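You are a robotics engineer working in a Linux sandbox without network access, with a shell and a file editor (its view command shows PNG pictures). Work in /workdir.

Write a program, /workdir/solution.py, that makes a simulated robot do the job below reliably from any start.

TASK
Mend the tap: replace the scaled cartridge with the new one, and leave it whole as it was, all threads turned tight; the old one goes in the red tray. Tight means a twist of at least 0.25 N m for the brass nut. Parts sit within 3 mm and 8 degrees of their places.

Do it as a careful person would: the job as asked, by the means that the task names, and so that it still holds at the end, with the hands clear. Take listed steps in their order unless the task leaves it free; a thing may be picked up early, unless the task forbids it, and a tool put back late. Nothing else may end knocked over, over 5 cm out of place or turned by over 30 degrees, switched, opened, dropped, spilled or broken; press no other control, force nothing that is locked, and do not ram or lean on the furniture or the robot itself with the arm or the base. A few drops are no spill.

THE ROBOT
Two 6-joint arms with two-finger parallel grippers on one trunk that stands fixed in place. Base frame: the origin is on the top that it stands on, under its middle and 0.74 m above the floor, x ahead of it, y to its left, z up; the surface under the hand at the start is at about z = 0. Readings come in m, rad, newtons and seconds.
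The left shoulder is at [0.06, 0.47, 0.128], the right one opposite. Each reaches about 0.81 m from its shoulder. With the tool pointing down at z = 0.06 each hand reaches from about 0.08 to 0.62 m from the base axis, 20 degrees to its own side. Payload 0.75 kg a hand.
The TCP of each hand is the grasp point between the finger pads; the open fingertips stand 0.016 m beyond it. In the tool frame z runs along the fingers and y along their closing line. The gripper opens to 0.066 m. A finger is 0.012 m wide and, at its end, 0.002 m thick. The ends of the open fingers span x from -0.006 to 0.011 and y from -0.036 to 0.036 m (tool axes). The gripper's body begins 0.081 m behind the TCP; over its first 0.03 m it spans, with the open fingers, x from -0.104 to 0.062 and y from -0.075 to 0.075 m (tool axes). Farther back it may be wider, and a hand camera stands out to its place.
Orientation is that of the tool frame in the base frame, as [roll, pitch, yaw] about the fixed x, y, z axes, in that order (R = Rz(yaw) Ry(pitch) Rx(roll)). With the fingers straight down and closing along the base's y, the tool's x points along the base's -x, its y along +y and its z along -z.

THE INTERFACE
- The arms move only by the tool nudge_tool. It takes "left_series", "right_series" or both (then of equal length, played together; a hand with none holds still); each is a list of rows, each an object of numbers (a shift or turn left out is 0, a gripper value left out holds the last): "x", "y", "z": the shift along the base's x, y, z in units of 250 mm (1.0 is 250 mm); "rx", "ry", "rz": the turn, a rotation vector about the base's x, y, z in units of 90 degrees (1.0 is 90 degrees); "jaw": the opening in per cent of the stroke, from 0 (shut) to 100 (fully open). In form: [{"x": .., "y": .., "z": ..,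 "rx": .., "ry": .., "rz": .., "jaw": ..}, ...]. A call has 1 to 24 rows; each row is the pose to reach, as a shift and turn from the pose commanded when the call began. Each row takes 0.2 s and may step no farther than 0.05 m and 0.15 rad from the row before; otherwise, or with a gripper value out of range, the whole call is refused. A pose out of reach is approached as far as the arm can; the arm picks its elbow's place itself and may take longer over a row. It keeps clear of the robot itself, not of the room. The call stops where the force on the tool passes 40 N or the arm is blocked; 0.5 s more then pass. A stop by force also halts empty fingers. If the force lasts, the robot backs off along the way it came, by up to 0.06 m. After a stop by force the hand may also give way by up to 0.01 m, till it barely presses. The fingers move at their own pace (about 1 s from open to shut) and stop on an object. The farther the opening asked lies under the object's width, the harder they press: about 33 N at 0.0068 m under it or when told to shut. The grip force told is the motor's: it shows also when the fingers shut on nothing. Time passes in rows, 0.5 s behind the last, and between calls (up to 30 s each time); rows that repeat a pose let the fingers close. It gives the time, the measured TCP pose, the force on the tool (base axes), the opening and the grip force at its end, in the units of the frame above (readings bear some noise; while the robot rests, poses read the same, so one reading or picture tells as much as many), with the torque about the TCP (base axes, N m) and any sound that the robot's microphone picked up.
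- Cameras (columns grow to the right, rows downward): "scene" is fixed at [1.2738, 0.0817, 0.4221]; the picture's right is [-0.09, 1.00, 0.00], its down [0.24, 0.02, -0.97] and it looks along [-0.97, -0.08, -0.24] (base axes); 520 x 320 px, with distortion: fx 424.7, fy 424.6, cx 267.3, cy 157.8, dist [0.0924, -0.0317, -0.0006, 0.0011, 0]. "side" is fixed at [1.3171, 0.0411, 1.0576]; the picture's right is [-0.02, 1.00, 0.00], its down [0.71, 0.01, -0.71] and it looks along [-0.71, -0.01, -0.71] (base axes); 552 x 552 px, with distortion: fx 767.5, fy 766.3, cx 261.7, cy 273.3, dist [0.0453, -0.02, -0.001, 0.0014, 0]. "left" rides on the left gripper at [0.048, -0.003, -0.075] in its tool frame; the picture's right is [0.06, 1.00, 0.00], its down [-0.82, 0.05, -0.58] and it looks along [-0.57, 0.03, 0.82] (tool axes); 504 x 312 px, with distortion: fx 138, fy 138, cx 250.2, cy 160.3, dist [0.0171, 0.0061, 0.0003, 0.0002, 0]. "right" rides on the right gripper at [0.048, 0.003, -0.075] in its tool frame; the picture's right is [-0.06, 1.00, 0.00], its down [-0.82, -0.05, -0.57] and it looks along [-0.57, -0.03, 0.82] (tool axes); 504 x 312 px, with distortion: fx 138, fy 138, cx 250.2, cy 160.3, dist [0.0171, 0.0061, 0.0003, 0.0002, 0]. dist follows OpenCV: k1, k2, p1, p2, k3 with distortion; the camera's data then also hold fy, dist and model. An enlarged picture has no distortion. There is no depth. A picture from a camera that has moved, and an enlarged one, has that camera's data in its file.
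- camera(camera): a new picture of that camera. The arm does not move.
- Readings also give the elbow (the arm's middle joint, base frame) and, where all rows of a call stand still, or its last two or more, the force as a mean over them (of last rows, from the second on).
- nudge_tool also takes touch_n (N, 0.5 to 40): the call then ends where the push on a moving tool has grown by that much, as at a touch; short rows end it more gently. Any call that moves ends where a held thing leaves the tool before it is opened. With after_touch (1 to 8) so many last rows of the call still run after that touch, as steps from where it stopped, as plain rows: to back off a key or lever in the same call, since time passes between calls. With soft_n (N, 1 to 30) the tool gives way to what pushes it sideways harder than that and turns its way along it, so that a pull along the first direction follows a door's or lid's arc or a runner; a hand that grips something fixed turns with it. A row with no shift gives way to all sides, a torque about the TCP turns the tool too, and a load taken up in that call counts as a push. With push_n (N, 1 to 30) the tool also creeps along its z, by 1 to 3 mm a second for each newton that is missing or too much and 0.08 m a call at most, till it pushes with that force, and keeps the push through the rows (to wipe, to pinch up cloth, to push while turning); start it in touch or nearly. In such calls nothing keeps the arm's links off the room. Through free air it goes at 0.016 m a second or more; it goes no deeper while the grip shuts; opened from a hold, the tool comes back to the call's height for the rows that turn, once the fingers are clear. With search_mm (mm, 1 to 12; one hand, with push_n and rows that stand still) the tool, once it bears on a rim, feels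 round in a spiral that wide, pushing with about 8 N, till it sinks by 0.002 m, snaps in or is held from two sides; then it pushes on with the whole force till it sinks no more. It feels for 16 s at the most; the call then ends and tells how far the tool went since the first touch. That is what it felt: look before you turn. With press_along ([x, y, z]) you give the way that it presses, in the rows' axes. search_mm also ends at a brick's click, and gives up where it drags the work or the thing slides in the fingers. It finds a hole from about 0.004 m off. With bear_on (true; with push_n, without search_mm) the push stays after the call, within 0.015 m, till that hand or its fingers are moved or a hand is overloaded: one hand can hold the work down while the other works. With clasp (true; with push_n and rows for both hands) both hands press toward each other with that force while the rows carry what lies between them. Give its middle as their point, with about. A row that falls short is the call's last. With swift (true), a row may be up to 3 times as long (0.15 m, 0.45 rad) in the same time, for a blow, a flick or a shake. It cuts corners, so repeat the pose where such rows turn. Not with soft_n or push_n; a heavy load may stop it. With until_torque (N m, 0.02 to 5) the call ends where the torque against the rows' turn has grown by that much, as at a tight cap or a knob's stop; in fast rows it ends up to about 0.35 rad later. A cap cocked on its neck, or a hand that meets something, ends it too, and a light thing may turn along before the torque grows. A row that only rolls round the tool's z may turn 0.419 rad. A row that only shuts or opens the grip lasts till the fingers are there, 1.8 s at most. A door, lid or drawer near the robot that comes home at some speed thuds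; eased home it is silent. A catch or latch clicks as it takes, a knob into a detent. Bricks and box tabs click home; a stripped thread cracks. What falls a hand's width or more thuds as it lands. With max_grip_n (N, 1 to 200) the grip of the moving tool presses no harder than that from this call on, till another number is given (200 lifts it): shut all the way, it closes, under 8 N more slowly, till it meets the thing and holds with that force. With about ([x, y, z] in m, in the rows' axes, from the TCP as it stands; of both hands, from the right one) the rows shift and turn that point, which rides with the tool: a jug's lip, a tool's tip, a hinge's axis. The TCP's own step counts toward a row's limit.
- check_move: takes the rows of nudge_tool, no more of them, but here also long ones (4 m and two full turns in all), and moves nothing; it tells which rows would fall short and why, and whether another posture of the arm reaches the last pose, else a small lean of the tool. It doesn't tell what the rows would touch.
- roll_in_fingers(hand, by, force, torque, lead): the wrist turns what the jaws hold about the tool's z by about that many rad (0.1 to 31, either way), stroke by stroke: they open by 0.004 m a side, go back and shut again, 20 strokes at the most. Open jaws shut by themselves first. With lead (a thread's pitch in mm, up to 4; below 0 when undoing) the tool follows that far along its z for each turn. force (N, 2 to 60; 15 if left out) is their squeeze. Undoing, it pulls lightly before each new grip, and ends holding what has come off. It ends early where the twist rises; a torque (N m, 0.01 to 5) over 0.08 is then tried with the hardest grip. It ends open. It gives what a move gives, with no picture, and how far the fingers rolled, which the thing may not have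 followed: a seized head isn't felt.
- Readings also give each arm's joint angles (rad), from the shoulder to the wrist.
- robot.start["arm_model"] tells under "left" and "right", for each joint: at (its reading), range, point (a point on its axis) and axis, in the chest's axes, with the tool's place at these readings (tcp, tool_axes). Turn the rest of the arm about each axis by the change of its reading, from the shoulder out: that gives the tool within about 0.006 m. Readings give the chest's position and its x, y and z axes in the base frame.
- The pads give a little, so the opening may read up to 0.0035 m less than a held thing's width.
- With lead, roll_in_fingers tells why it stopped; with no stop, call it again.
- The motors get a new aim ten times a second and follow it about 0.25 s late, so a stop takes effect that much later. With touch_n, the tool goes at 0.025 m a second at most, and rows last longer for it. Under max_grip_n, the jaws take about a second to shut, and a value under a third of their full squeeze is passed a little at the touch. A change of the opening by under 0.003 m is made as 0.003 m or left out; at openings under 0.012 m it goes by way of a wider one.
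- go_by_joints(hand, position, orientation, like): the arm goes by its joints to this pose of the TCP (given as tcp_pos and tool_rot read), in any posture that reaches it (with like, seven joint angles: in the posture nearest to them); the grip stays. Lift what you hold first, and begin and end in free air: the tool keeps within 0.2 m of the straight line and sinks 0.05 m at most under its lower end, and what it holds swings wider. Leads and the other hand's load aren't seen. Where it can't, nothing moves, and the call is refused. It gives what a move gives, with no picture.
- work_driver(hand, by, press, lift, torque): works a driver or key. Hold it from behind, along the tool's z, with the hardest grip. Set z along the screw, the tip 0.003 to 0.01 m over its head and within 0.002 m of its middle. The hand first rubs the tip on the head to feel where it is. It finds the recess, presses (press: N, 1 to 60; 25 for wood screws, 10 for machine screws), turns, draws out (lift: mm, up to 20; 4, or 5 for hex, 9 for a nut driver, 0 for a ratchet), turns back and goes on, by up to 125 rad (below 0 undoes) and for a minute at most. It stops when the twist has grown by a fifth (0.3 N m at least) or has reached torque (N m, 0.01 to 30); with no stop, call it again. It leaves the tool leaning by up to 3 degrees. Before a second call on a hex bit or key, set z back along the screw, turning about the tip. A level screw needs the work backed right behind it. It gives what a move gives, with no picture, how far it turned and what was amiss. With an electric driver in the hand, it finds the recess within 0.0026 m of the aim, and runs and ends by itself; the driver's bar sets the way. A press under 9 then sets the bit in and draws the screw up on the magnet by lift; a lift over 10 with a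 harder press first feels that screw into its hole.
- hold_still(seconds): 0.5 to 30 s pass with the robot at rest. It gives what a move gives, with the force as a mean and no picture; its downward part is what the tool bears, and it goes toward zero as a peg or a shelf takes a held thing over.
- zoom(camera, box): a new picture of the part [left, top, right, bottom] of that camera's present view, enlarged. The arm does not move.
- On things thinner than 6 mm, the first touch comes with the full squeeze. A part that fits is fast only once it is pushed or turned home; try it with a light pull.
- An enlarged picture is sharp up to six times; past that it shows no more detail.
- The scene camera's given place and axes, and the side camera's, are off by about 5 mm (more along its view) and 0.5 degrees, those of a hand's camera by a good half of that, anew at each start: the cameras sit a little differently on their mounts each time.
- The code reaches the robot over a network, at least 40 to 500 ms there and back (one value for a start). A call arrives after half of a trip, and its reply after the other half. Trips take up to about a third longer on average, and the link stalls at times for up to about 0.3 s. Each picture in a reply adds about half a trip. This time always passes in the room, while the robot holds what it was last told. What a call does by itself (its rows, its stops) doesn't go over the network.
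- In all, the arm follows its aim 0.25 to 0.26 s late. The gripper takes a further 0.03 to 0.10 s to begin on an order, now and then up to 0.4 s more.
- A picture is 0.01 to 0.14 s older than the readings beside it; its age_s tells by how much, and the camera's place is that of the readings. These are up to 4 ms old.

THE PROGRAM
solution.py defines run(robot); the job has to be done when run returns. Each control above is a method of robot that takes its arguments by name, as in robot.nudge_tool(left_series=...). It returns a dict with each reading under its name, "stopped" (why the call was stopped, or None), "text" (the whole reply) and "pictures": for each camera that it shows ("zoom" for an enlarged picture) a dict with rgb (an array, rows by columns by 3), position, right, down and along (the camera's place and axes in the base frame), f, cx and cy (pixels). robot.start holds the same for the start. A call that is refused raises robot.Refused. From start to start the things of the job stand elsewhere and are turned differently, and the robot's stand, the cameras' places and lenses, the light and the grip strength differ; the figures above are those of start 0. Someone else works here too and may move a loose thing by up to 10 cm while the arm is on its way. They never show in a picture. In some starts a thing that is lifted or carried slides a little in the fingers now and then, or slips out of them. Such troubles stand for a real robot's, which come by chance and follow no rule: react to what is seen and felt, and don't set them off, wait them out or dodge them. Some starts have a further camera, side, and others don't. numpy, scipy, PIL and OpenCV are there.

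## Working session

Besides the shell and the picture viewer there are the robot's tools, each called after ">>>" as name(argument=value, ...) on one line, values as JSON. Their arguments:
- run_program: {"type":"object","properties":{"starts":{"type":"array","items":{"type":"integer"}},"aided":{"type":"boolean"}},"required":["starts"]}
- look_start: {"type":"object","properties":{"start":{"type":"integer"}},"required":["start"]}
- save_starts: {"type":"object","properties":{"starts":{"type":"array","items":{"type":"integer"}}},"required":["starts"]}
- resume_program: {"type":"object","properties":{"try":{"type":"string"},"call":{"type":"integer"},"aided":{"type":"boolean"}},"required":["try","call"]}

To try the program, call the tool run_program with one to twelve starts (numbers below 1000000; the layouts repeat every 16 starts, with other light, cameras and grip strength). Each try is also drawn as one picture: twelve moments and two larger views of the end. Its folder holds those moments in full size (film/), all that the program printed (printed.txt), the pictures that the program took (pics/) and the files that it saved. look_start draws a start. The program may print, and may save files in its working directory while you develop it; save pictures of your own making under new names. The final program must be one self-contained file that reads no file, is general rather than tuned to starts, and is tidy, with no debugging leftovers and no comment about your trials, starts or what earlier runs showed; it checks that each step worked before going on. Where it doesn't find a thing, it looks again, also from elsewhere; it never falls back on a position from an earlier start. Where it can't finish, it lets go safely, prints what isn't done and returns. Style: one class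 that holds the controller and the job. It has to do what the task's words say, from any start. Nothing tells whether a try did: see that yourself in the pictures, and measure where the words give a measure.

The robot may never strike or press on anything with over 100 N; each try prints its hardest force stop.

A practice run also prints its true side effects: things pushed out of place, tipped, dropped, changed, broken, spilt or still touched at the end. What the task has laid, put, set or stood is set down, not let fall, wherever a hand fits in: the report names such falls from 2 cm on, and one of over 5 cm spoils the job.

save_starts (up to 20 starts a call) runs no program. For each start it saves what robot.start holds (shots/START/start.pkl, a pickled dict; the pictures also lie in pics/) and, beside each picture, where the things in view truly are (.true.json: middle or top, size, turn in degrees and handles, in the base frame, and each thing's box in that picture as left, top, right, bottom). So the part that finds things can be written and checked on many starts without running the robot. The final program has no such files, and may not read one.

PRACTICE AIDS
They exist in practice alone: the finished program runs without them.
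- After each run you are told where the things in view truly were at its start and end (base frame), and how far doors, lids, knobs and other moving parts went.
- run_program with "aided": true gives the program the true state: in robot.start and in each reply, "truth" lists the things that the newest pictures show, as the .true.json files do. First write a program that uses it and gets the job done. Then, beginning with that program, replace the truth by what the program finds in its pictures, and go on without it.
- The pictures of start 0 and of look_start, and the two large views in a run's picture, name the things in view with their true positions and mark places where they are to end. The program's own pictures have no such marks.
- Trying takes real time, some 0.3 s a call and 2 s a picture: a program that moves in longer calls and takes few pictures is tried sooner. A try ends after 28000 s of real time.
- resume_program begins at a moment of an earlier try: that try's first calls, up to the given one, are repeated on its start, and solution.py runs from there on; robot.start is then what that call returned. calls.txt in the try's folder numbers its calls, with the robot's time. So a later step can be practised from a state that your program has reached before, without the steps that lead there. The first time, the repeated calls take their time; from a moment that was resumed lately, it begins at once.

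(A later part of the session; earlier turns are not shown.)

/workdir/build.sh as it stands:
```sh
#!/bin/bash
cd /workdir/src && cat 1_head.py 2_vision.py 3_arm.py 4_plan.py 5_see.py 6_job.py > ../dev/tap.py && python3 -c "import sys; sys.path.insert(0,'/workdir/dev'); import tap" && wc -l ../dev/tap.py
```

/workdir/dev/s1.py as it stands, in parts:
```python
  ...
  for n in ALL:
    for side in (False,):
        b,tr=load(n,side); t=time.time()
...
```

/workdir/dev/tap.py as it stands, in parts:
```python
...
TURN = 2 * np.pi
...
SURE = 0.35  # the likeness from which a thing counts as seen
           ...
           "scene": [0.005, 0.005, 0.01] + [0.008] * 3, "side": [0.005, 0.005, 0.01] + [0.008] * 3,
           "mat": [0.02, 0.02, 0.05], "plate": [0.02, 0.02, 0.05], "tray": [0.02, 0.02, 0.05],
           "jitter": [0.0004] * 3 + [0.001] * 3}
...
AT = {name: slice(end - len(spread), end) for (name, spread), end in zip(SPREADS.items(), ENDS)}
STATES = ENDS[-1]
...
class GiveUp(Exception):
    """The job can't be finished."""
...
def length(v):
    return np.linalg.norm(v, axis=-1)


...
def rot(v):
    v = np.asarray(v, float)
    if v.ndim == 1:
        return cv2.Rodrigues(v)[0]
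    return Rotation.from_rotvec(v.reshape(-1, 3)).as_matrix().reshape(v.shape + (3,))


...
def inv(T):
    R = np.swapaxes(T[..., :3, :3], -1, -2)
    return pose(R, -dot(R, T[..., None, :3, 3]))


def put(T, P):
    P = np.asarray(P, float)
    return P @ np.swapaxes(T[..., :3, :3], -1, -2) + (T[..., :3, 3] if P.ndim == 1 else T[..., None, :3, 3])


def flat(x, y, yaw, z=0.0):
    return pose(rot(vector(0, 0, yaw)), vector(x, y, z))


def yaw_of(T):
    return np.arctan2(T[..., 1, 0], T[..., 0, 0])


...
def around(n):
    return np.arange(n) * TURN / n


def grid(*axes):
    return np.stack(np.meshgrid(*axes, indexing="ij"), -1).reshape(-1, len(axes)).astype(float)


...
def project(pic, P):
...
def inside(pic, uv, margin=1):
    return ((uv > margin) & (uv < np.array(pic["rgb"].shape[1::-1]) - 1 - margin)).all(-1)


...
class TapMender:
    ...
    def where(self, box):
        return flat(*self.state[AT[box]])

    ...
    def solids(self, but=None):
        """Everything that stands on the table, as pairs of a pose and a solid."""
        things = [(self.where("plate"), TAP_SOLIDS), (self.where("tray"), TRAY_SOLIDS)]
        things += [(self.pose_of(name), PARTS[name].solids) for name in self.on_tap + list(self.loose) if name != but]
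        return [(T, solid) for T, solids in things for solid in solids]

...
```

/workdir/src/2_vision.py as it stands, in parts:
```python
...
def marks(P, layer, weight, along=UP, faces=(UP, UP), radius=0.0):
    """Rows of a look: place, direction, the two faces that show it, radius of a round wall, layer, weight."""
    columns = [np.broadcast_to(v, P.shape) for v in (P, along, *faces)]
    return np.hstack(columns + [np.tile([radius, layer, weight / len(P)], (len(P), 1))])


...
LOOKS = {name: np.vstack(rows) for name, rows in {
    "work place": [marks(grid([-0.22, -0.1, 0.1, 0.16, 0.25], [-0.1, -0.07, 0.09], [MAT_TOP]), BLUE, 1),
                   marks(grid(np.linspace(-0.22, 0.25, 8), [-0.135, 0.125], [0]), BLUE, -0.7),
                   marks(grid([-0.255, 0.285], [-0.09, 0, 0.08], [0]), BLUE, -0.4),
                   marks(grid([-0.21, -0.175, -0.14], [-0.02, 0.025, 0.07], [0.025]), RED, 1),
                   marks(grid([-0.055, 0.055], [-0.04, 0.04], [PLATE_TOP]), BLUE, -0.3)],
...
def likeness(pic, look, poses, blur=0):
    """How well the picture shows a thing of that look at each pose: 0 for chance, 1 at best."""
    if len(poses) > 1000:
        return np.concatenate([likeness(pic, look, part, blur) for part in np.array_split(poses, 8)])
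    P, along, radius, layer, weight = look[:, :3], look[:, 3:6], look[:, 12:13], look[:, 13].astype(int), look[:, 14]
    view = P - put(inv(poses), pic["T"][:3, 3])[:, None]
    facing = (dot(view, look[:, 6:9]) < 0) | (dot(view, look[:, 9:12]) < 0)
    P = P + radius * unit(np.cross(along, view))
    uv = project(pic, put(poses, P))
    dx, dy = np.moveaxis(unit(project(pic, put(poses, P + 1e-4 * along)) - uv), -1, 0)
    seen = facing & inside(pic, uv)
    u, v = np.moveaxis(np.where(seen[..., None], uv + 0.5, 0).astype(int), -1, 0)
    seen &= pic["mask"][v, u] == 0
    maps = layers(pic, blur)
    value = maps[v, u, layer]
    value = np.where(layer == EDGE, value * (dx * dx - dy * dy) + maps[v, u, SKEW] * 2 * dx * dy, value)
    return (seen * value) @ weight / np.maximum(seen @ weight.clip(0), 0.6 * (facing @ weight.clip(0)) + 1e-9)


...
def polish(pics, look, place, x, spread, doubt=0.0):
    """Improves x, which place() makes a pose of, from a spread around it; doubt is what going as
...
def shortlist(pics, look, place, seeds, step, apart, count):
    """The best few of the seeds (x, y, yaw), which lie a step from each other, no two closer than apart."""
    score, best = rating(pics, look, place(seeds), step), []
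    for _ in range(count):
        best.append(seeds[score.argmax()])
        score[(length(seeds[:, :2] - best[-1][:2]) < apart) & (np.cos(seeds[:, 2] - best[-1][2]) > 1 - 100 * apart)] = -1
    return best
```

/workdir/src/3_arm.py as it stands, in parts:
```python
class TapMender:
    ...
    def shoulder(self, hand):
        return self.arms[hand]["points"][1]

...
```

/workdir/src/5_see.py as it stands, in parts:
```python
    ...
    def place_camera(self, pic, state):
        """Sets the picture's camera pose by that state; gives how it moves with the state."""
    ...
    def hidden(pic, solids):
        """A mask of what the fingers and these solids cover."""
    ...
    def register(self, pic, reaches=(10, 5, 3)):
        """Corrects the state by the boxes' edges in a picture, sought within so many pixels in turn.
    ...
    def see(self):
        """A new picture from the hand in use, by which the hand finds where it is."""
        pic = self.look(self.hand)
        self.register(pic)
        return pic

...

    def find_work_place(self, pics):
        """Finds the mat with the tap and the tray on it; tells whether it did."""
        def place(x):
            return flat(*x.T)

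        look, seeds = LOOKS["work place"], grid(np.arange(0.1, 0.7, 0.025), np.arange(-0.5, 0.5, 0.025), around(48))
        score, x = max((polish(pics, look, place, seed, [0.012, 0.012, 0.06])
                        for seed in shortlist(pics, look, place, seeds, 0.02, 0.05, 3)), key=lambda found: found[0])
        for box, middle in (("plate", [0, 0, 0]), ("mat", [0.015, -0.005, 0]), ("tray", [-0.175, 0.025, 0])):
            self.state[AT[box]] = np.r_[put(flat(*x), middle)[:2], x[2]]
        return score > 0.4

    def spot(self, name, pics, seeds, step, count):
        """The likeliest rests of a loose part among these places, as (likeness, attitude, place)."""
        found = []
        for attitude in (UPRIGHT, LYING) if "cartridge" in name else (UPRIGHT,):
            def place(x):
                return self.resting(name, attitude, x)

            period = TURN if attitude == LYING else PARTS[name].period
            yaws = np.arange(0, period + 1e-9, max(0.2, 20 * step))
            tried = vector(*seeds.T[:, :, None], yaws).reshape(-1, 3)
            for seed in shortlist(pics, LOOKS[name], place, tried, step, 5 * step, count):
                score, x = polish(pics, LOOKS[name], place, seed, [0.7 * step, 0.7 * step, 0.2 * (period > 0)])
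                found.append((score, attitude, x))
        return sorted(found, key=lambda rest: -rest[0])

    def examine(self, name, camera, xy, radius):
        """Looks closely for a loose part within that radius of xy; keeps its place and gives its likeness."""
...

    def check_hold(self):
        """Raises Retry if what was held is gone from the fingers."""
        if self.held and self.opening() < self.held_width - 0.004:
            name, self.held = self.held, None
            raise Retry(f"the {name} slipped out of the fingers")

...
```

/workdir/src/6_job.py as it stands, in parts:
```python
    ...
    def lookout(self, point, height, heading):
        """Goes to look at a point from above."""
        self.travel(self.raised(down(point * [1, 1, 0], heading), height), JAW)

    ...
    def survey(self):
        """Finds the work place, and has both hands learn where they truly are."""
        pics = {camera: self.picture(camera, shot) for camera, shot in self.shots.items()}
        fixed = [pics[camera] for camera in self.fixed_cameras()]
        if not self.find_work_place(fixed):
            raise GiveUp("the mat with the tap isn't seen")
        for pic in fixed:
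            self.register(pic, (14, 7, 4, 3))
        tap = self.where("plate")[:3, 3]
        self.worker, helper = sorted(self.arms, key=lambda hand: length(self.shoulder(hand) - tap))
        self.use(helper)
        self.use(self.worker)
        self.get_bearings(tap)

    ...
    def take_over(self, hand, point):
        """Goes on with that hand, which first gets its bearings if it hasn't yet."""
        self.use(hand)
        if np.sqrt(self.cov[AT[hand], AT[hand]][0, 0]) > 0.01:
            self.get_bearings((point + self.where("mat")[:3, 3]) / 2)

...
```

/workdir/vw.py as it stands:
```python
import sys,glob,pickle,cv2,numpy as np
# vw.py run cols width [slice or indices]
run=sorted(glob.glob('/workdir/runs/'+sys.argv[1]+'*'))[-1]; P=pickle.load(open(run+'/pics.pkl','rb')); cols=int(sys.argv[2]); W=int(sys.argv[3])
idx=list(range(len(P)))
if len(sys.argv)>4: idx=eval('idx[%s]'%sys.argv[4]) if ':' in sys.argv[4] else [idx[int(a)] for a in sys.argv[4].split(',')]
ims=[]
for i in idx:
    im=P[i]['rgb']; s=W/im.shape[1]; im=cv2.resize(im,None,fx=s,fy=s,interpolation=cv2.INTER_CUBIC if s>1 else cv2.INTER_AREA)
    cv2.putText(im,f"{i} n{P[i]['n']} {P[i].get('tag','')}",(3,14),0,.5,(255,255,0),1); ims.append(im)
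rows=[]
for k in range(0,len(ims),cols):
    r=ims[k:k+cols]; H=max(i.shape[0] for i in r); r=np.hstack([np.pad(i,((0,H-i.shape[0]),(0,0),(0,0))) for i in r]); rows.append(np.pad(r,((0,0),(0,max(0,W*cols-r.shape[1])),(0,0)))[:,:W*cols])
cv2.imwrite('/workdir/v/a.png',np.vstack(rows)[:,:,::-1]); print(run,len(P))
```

```bash
cd /workdir/src && python3 - <<'EOF'
s=open('2_vision.py').read()
s=s.replace('''    return (seen * value) @ weight / np.maximum(seen @ weight.clip(0), 0.6 * (facing @ weight.clip(0)) + 1e-9)''',
'''    value, weight = np.where(weight < 0, 1 - value, value), np.abs(weight)
    return (seen * value) @ weight / np.maximum(seen @ weight, 0.8 * (facing @ weight) + 1e-9)''')
s=s.replace('''radius of a round wall, layer, weight."""''','''radius of a round wall, layer
    and weight (below 0: anything but that colour)."""''')
open('2_vision.py','w').write(s)
s=open('5_see.py').read()
i=s.index('    def find_work_place'); j=s.index('    def spot')
s=s[:i]+'''    def find_work_place(self, pics):
        """Finds the mat with the tap and the tray on it in the fixed cameras' pictures; tells whether it did."""
        def place(x):
            return flat(*x.T)

        look, seeds = LOOKS["work place"], grid(np.arange(0.1, 0.7, 0.025), np.arange(-0.5, 0.5, 0.025), around(48))
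        state, cov = self.state, self.cov
        for seed in shortlist(pics, look, place, seeds, 0.02, 0.05, 8):
            x = polish(pics, look, place, seed, [0.012, 0.012, 0.06])[1]
            self.state = state.copy()
            for box, middle in (("plate", [0, 0, 0]), ("mat", [0.015, -0.005, 0]), ("tray", [-0.175, 0.025, 0])):
                self.state[AT[box]] = np.r_[put(flat(*x), middle)[:2], x[2]]
            agreed, in_view = np.sum([self.register(pic, (14, 7, 4, 3))["mat"] for pic in pics], 0)
            if agreed > max(0.55 * in_view, 50):
                return True
            self.state, self.cov = state, cov
            for pic in pics:
                self.place_camera(pic, state)
        return False

'''+s[j:]
open('5_see.py','w').write(s)
s=open('6_job.py').read()
s=s.replace('''        for pic in fixed:
            self.register(pic, (14, 7, 4, 3))
''','')
open('6_job.py','w').write(s)
EOF
/workdir/build.sh; sed -i 's/for side in (False,)/for side in (False,True)/' /workdir/dev/s1.py; python3 /workdir/dev/s1.py | cut -c1-150
```

```text
1389 ../dev/tap.py
0 True 0.84 [-1.6 -3.7 -0.4] [-1.6 -4.  -0.4] [{'mat': (124, 143), 'plate': (77, 78), 'tray': (84, 84)}] 0.8s
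0 True 0.87 [-2.4 -0.  -0.5] [-1.9 -0.4 -0.6] [{'mat': (125, 143), 'plate': (78, 79), 'tray': (84, 84)}, {'mat': (140, 156), 'plate': (88, 88), 'tray'
1 True 0.88 [-11.    3.3  -0.4] [-10.4   3.2  -0.4] [{'mat': (130, 147), 'plate': (93, 89), 'tray': (84, 84)}] 0.7s
1 True 0.88 [-8.5  1.5 -0.3] [-7.1  1.2 -0.3] [{'mat': (130, 147), 'plate': (93, 89), 'tray': (84, 84)}, {'mat': (175, 178), 'plate': (95, 94), 'tray'
2 True 0.93 [ 5.1  6.3 -1. ] [ 5.2  6.1 -1. ] [{'mat': (121, 139), 'plate': (85, 82), 'tray': (83, 84)}] 0.8s
2 True 0.93 [-2.6  3.2 -0.6] [-2.1  2.9 -0.7] [{'mat': (121, 139), 'plate': (82, 82), 'tray': (81, 84)}, {'mat': (135, 153), 'plate': (92, 89), 'tray'
3 True 0.82 [ 0.5 -3.4 -0.3] [ 0.3 -3.8 -0.4] [{'mat': (121, 142), 'plate': (81, 78), 'tray': (84, 84)}] 0.8s
3 True 0.86 [ 0.9 -2.6 -0.4] [ 1.3 -3.2 -0.5] [{'mat': (121, 142), 'plate': (81, 78), 'tray': (84, 84)}, {'mat': (148, 156), 'plate': (88, 87), 'tray'
4 True 0.80 [14.3  3.4  0.8] [14.3  3.1  0.8] [{'mat': (88, 107), 'plate': (64, 64), 'tray': (65, 64)}] 0.8s
4 True 0.81 [ 3.  -1.   0.3] [ 3.4 -1.2  0.3] [{'mat': (88, 107), 'plate': (64, 64), 'tray': (64, 63)}, {'mat': (140, 143), 'plate': (76, 94), 'tray':
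5 True 0.69 [-3.8  2.4 -0.1] [-3.6  2.4 -0.1] [{'mat': (149, 157), 'plate': (42, 54), 'tray': (34, 35)}] 0.8s
5 True 0.79 [ 1.  -0.  -0.1] [ 1.2 -0.4 -0.1] [{'mat': (149, 156), 'plate': (45, 54), 'tray': (32, 35)}, {'mat': (156, 155), 'plate': (90, 88), 'tray'
6 True 0.68 [-11.7  28.   23.4] [-12.   22.4  18.4] [{'mat': (122, 151), 'plate': (27, 69), 'tray': (55, 84)}] 0.8s
6 True 0.74 [-4.8  3.3  0.3] [-5.8  3.2  0.4] [{'mat': (120, 150), 'plate': (34, 49), 'tray': (84, 84)}, {'mat': (93, 153), 'plate': (24, 59), 'tray':
8 True 0.78 [ 2.1 -0.9  1. ] [ 2.1 -1.2  0.6] [{'mat': (127, 150), 'plate': (81, 88), 'tray': (83, 84)}] 0.8s
8 True 0.82 [ 2.6  0.7 -0.3] [ 3.8 -0.6 -0.3] [{'mat': (126, 150), 'plate': (77, 85), 'tray': (84, 84)}, {'mat': (156, 178), 'plate': (78, 89), 'tray'
9 True 0.89 [  0.  -13.    0.8] [  0.3 -12.8   0.8] [{'mat': (147, 157), 'plate': (101, 97), 'tray': (79, 84)}] 0.8s
9 True 0.88 [ 2.7 -7.2  0. ] [ 3.7 -7.5  0. ] [{'mat': (147, 157), 'plate': (101, 97), 'tray': (78, 84)}, {'mat': (143, 154), 'plate': (87, 89), 'tray
10 True 0.79 [ 2.3  8.9 -0.4] [ 2.3  8.6 -0.5] [{'mat': (127, 144), 'plate': (92, 87), 'tray': (84, 84)}] 0.8s
10 True 0.83 [-2.8  2.5 -0.3] [-2.8  1.7 -0.3] [{'mat': (126, 143), 'plate': (89, 87), 'tray': (84, 84)}, {'mat': (124, 150), 'plate': (64, 63), 'tray
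11 True 0.83 [ 0.8 -1.2 -0.6] [ 1.7 -1.3 -0.6] [{'mat': (126, 140), 'plate': (91, 89), 'tray': (71, 84)}] 0.8s
11 True 0.85 [-4.2 -3.1 -0.4] [-4.1 -3.7 -0.3] [{'mat': (127, 140), 'plate': (92, 90), 'tray': (72, 84)}, {'mat': (150, 164), 'plate': (58, 59), 'tray
12 True 0.89 [-9.2  1.6  0.5] [-9.2  1.6  0.3] [{'mat': (133, 149), 'plate': (89, 86), 'tray': (82, 84)}] 0.8s
12 True 0.92 [-4.5 -1.4  0.3] [-3.8 -1.9  0.2] [{'mat': (132, 149), 'plate': (89, 87), 'tray': (82, 84)}, {'mat': (141, 156), 'plate': (85, 87), 'tray
13 True 0.92 [-2.9 -4.1 -0.3] [-2.6 -4.1 -0.4] [{'mat': (122, 140), 'plate': (92, 91), 'tray': (84, 84)}] 0.8s
13 True 0.95 [ 0.9 -5.8 -0.2] [ 2.  -6.1 -0.3] [{'mat': (124, 140), 'plate': (91, 89), 'tray': (84, 84)}, {'mat': (178, 175), 'plate': (90, 88), 'tray
14 True 0.80 [-9.4  6.2 -0.6] [-9.2  6.1 -0.6] [{'mat': (132, 148), 'plate': (82, 88), 'tray': (83, 84)}] 0.8s
14 True 0.84 [ 2.5 -2.5  0.1] [ 3.9 -3.4  0. ] [{'mat': (133, 149), 'plate': (83, 87), 'tray': (83, 84)}, {'mat': (172, 178), 'plate': (87, 88), 'tray
15 True 0.84 [ 4.   0.7 -0.8] [ 4.3  0.8 -0.8] [{'mat': (125, 140), 'plate': (90, 84), 'tray': (83, 84)}] 0.8s
15 True 0.90 [ 4.4 -3.6 -0.1] [ 5.5 -3.9 -0.2] [{'mat': (125, 141), 'plate': (91, 84), 'tray': (83, 84)}, {'mat': (177, 178), 'plate': (89, 89), 'tray
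16 True 0.89 [-2.9 -1.3 -0.3] [-2.6 -1.4 -0.4] [{'mat': (120, 138), 'plate': (92, 86), 'tray': (84, 84)}] 0.8s
16 True 0.92 [-3.5 -2.6 -0.4] [-3.1 -2.7 -0.4] [{'mat': (120, 138), 'plate': (92, 86), 'tray': (84, 84)}, {'mat': (136, 154), 'plate': (90, 89), 'tray
17 True 0.91 [ 1.2 -5.8  0.2] [ 1.1 -5.9  0.2] [{'mat': (132, 148), 'plate': (98, 95), 'tray': (84, 84)}] 0.8s
17 True 0.87 [-4.5 -3.  -0.1] [-4.4 -3.  -0.1] [{'mat': (131, 148), 'plate': (99, 96), 'tray': (84, 84)}, {'mat': (132, 156), 'plate': (50, 64), 'tray
20 True 0.75 [-13.9  -1.6  -0.9] [-13.8  -1.6  -0.9] [{'mat': (128, 148), 'plate': (58, 84), 'tray': (83, 84)}] 0.8s
20 True 0.86 [-6.9 -0.1 -0.5] [-5.6 -0.4 -0.5] [{'mat': (127, 148), 'plate': (59, 85), 'tray': (83, 84)}, {'mat': (174, 160), 'plate': (93, 91), 'tray
21 True 0.78 [-2.4  0.2 -0.2] [-3.   0.5 -0.3] [{'mat': (124, 144), 'plate': (60, 59), 'tray': (57, 55)}] 0.8s
21 True 0.80 [-5.5  1.5 -0.4] [-6.   1.5 -0.4] [{'mat': (125, 145), 'plate': (60, 62), 'tray': (56, 55)}, {'mat': (161, 178), 'plate': (89, 89), 'tray
22 True 0.73 [ -9.5 -12.4   0.2] [ -9.6 -12.8   0.2] [{'mat': (127, 145), 'plate': (37, 43), 'tray': (55, 54)}] 0.8s
22 True 0.77 [-5.7 -8.7  0.4] [-5.6 -8.5  0.4] [{'mat': (127, 145), 'plate': (37, 45), 'tray': (55, 55)}, {'mat': (152, 178), 'plate': (53, 56), 'tray
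23 True 0.79 [-5.1 -6.5  0.4] [-5.1 -6.5  0.5] [{'mat': (121, 139), 'plate': (52, 62), 'tray': (72, 71)}] 0.8s
23 True 0.83 [-8.1 -5.1  0.2] [-8.1 -5.1  0.1] [{'mat': (121, 139), 'plate': (54, 65), 'tray': (72, 71)}, {'mat': (141, 153), 'plate': (93, 91), 'tray
25 True 0.95 [-4.4 -1.8  0.2] [-3.9 -2.   0.2] [{'mat': (150, 157), 'plate': (99, 95), 'tray': (65, 84)}] 0.8s
25 True 0.98 [-2.2 -5.3  0.1] [-0.7 -5.8  0. ] [{'mat': (150, 157), 'plate': (99, 95), 'tray': (65, 84)}, {'mat': (175, 178), 'plate': (93, 92), 'tray
31 True 0.80 [-1.5 -2.1  0.8] [-1.7 -2.2  0.7] [{'mat': (138, 153), 'plate': (90, 97), 'tray': (83, 84)}] 0.8s
31 True 0.82 [ 0.6 -0.9  0. ] [ 1.5 -1.4 -0. ] [{'mat': (137, 152), 'plate': (90, 96), 'tray': (83, 84)}, {'mat': (145, 157), 'plate': (91, 90), 'tray
37 True 0.89 [-0.2 -4.5  0.2] [-0.5 -4.4  0.2] [{'mat': (126, 144), 'plate': (61, 62), 'tray': (62, 61)}] 0.8s
37 True 0.88 [-4.7 -3.5  0.1] [-4.8 -3.3  0.1] [{'mat': (126, 144), 'plate': (61, 62), 'tray': (61, 60)}, {'mat': (135, 157), 'plate': (61, 61), 'tray
39 True 0.87 [-15.5   4.1  -0.5] [-14.6   4.2  -0.5] [{'mat': (130, 148), 'plate': (84, 79), 'tray': (84, 84)}] 0.8s
39 True 0.91 [-4.3 -3.9 -0.3] [-3.  -3.8 -0.3] [{'mat': (130, 148), 'plate': (84, 80), 'tray': (84, 84)}, {'mat': (178, 177), 'plate': (91, 90), 'tray
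41 True 0.89 [-11.5  -5.9  -0.2] [-11.2  -5.9  -0.2] [{'mat': (135, 148), 'plate': (91, 92), 'tray': (83, 84)}] 0.8s
41 True 0.94 [-2.1 -2.7 -0.1] [-1.6 -2.6 -0.1] [{'mat': (136, 149), 'plate': (93, 93), 'tray': (83, 84)}, {'mat': (168, 178), 'plate': (93, 94), 'tray
55 True 0.80 [ 3.9  5.1 -0.4] [ 4.5  5.  -0.4] [{'mat': (122, 138), 'plate': (90, 90), 'tray': (72, 84)}] 0.8s
55 True 0.81 [-1.1  0.6 -0.5] [-1.4 -0.1 -0.4] [{'mat': (122, 138), 'plate': (89, 91), 'tray': (63, 84)}, {'mat': (150, 173), 'plate': (49, 60), 'tray
```

```bash
cd /workdir/src && python3 - <<'EOF'
s=open('1_head.py').read()
s=s.replace('''"mat": [0.02, 0.02, 0.05], "plate": [0.02, 0.02, 0.05], "tray": [0.02, 0.02, 0.05],''','''"mat": [0.004, 0.004, 0.02], "plate": [0.004, 0.004, 0.02], "tray": [0.008, 0.008, 0.05],''')
open('1_head.py','w').write(s)
s=open('5_see.py').read()
s=s.replace('''            self.state = state.copy()
            for box, middle in (("plate", [0, 0, 0]), ("mat", [0.015, -0.005, 0]), ("tray", [-0.175, 0.025, 0])):
                self.state[AT[box]] = np.r_[put(flat(*x), middle)[:2], x[2]]
''','''            self.state, together = state.copy(), np.zeros((STATES, 3))
            for box, middle in (("plate", [0, 0, 0]), ("mat", [0.015, -0.005, 0]), ("tray", [-0.175, 0.025, 0])):
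                dx, dy, _ = rot([0, 0, x[2]]) @ middle
                self.state[AT[box]] = x + [dx, dy, 0]
                together[AT[box]] = np.array([[1, 0, -dy], [0, 1, dx], [0, 0, 1]]) * [0.02, 0.02, 0.06]
            self.cov = cov + together @ together.T
''')
s=s.replace('''    def check_hold(self):''','''    def sweep(self, name, pic):
        """Seeks a loose part all over a wide picture and checks the likeliest places closely."""
        pic["mask"] = self.hidden(pic, [(T, solid) for T, solid in self.solids() if solid[5] > 0.03])
        P = put(self.where("mat"), grid(np.arange(-0.36, 0.4, 0.007), np.arange(-0.24, 0.24, 0.007), [0.02]))
        P = P[inside(pic, project(pic, P), 8) & (put(inv(pic["T"]), P)[:, 2] > 0.02)]
        for _, _, place in self.spot(name, [pic], P[:, :2], 0.007, 4)[:4] if len(P) else ():
            score, attitude, place = self.examine(name, pic["camera"], place[:2], 0.012)
            if score > SURE:
                self.loose[name] = attitude, place
                return True
        return False

    def search(self, name):
        """Looks for a part whose place isn't known, from above each end of the mat, with either hand."""
        for hand in sorted(self.arms, key=lambda hand: hand != (self.hand or self.worker)):
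            mat = self.where("mat")
            for x, y, heading in ((0.13, 0, -1), (0.13, 0, 1), (-0.13, 0, -1), (-0.13, 0, 1), (0.2, -0.1, -1), (0, -0.1, -1)):
                point = put(mat, [x, y, 0])
                if length((point - self.shoulder(hand))[:2]) < 0.65:
                    with suppress(Retry):
                        self.take_over(hand, point)
                        self.lookout(point, 0.2, yaw_of(mat) + heading * TURN / 4)
                        if self.sweep(name, self.see()):
                            return
        raise GiveUp(f"the {name} can't be found")

    def check_hold(self):''')
open('5_see.py','w').write(s)
EOF
/workdir/build.sh;  python3 /workdir/dev/s1.py | cut -c1-50 | awk 'NR%2==1' | paste - - ; cd /workdir; python3 vw.py 020 4 400 && cp v/a.png v/a1.png && python3 vw.py 023 4 400 20:32 && python3 -c "
import cv2,numpy as np
cv2.imwrite('v/a.png',np.vstack([cv2.imread('v/a1.png'),cv2.imread('v/a.png')]))"
```

```text
1418 ../dev/tap.py
0 True 0.84 [-4.7 -4.  -0.4] [-4.8 -4.3 -0.5] [{'m	1 True 0.88 [-11.8   2.9  -0.4] [-11.1   2.7  -0.4
2 True 0.93 [ 2.1  6.1 -1. ] [ 2.3  5.8 -1.1] [{'m	3 True 0.82 [-5.1 -4.7 -0.3] [-5.3 -5.2 -0.4] [{'m
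4 True 0.80 [12.4  0.8  0.6] [12.5  0.3  0.6] [{'m	5 True 0.69 [-6.1  2.9 -0.6] [-5.8  2.9 -0.6] [{'m
6 True 0.77 [-18.1  13.7   2.1] [-21.   10.1   1.6	8 True 0.77 [-4.2  4.5  0.1] [-3.9  4.4 -0. ] [{'m
9 True 0.89 [ -1.1 -12.3   0.7] [ -0.6 -12.1   0.7	10 True 0.79 [-2.2  8.6 -0.3] [-2.1  8.3 -0.5] [{'
11 True 0.83 [ 0.1 -0.9 -0.6] [ 1.3 -1.1 -0.6] [{'	12 True 0.89 [-11.6   4.9   0. ] [-11.5   4.9   0.
13 True 0.92 [-7.6 -1.5 -0.4] [-7.1 -1.5 -0.5] [{'	14 True 0.80 [-9.1  6.1 -0.6] [-8.9  6.1 -0.6] [{'
15 True 0.83 [ 2.6  0.7 -0.7] [ 3.   0.7 -0.7] [{'	16 True 0.89 [-2.2 -1.2 -0.3] [-1.7 -1.2 -0.4] [{'
17 True 0.91 [-2.7 -4.4  0.2] [-2.8 -4.4  0.1] [{'	20 True 0.75 [-11.9  -3.   -0.5] [-11.7  -2.9  -0.
21 True 0.79 [-6.3  2.3 -0.3] [-7.2  2.3 -0.3] [{'	22 True 0.73 [ -8.8 -10.4   0. ] [ -9.  -10.9   0.
23 True 0.79 [-4.6 -8.8  0.3] [-4.5 -8.9  0.4] [{'	25 True 0.96 [-5.9 -1.2  0.1] [-5.2 -1.3  0.1] [{'
31 True 0.80 [-6.2 -0.5  0.6] [-6.6 -0.5  0.6] [{'	37 True 0.89 [-3.5 -3.   0.2] [-3.8 -2.9  0.1] [{'
39 True 0.87 [-11.1   2.8  -0.4] [-10.2   2.8  -0.	41 True 0.89 [-8.5 -5.7 -0.2] [-8.1 -5.7 -0.2] [{'
55 True 0.80 [ 1.8  5.2 -0.3] [ 2.6  5.  -0.4] [{'	
/workdir/runs/020_start0 15
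/workdir/runs/023_start0 32
```

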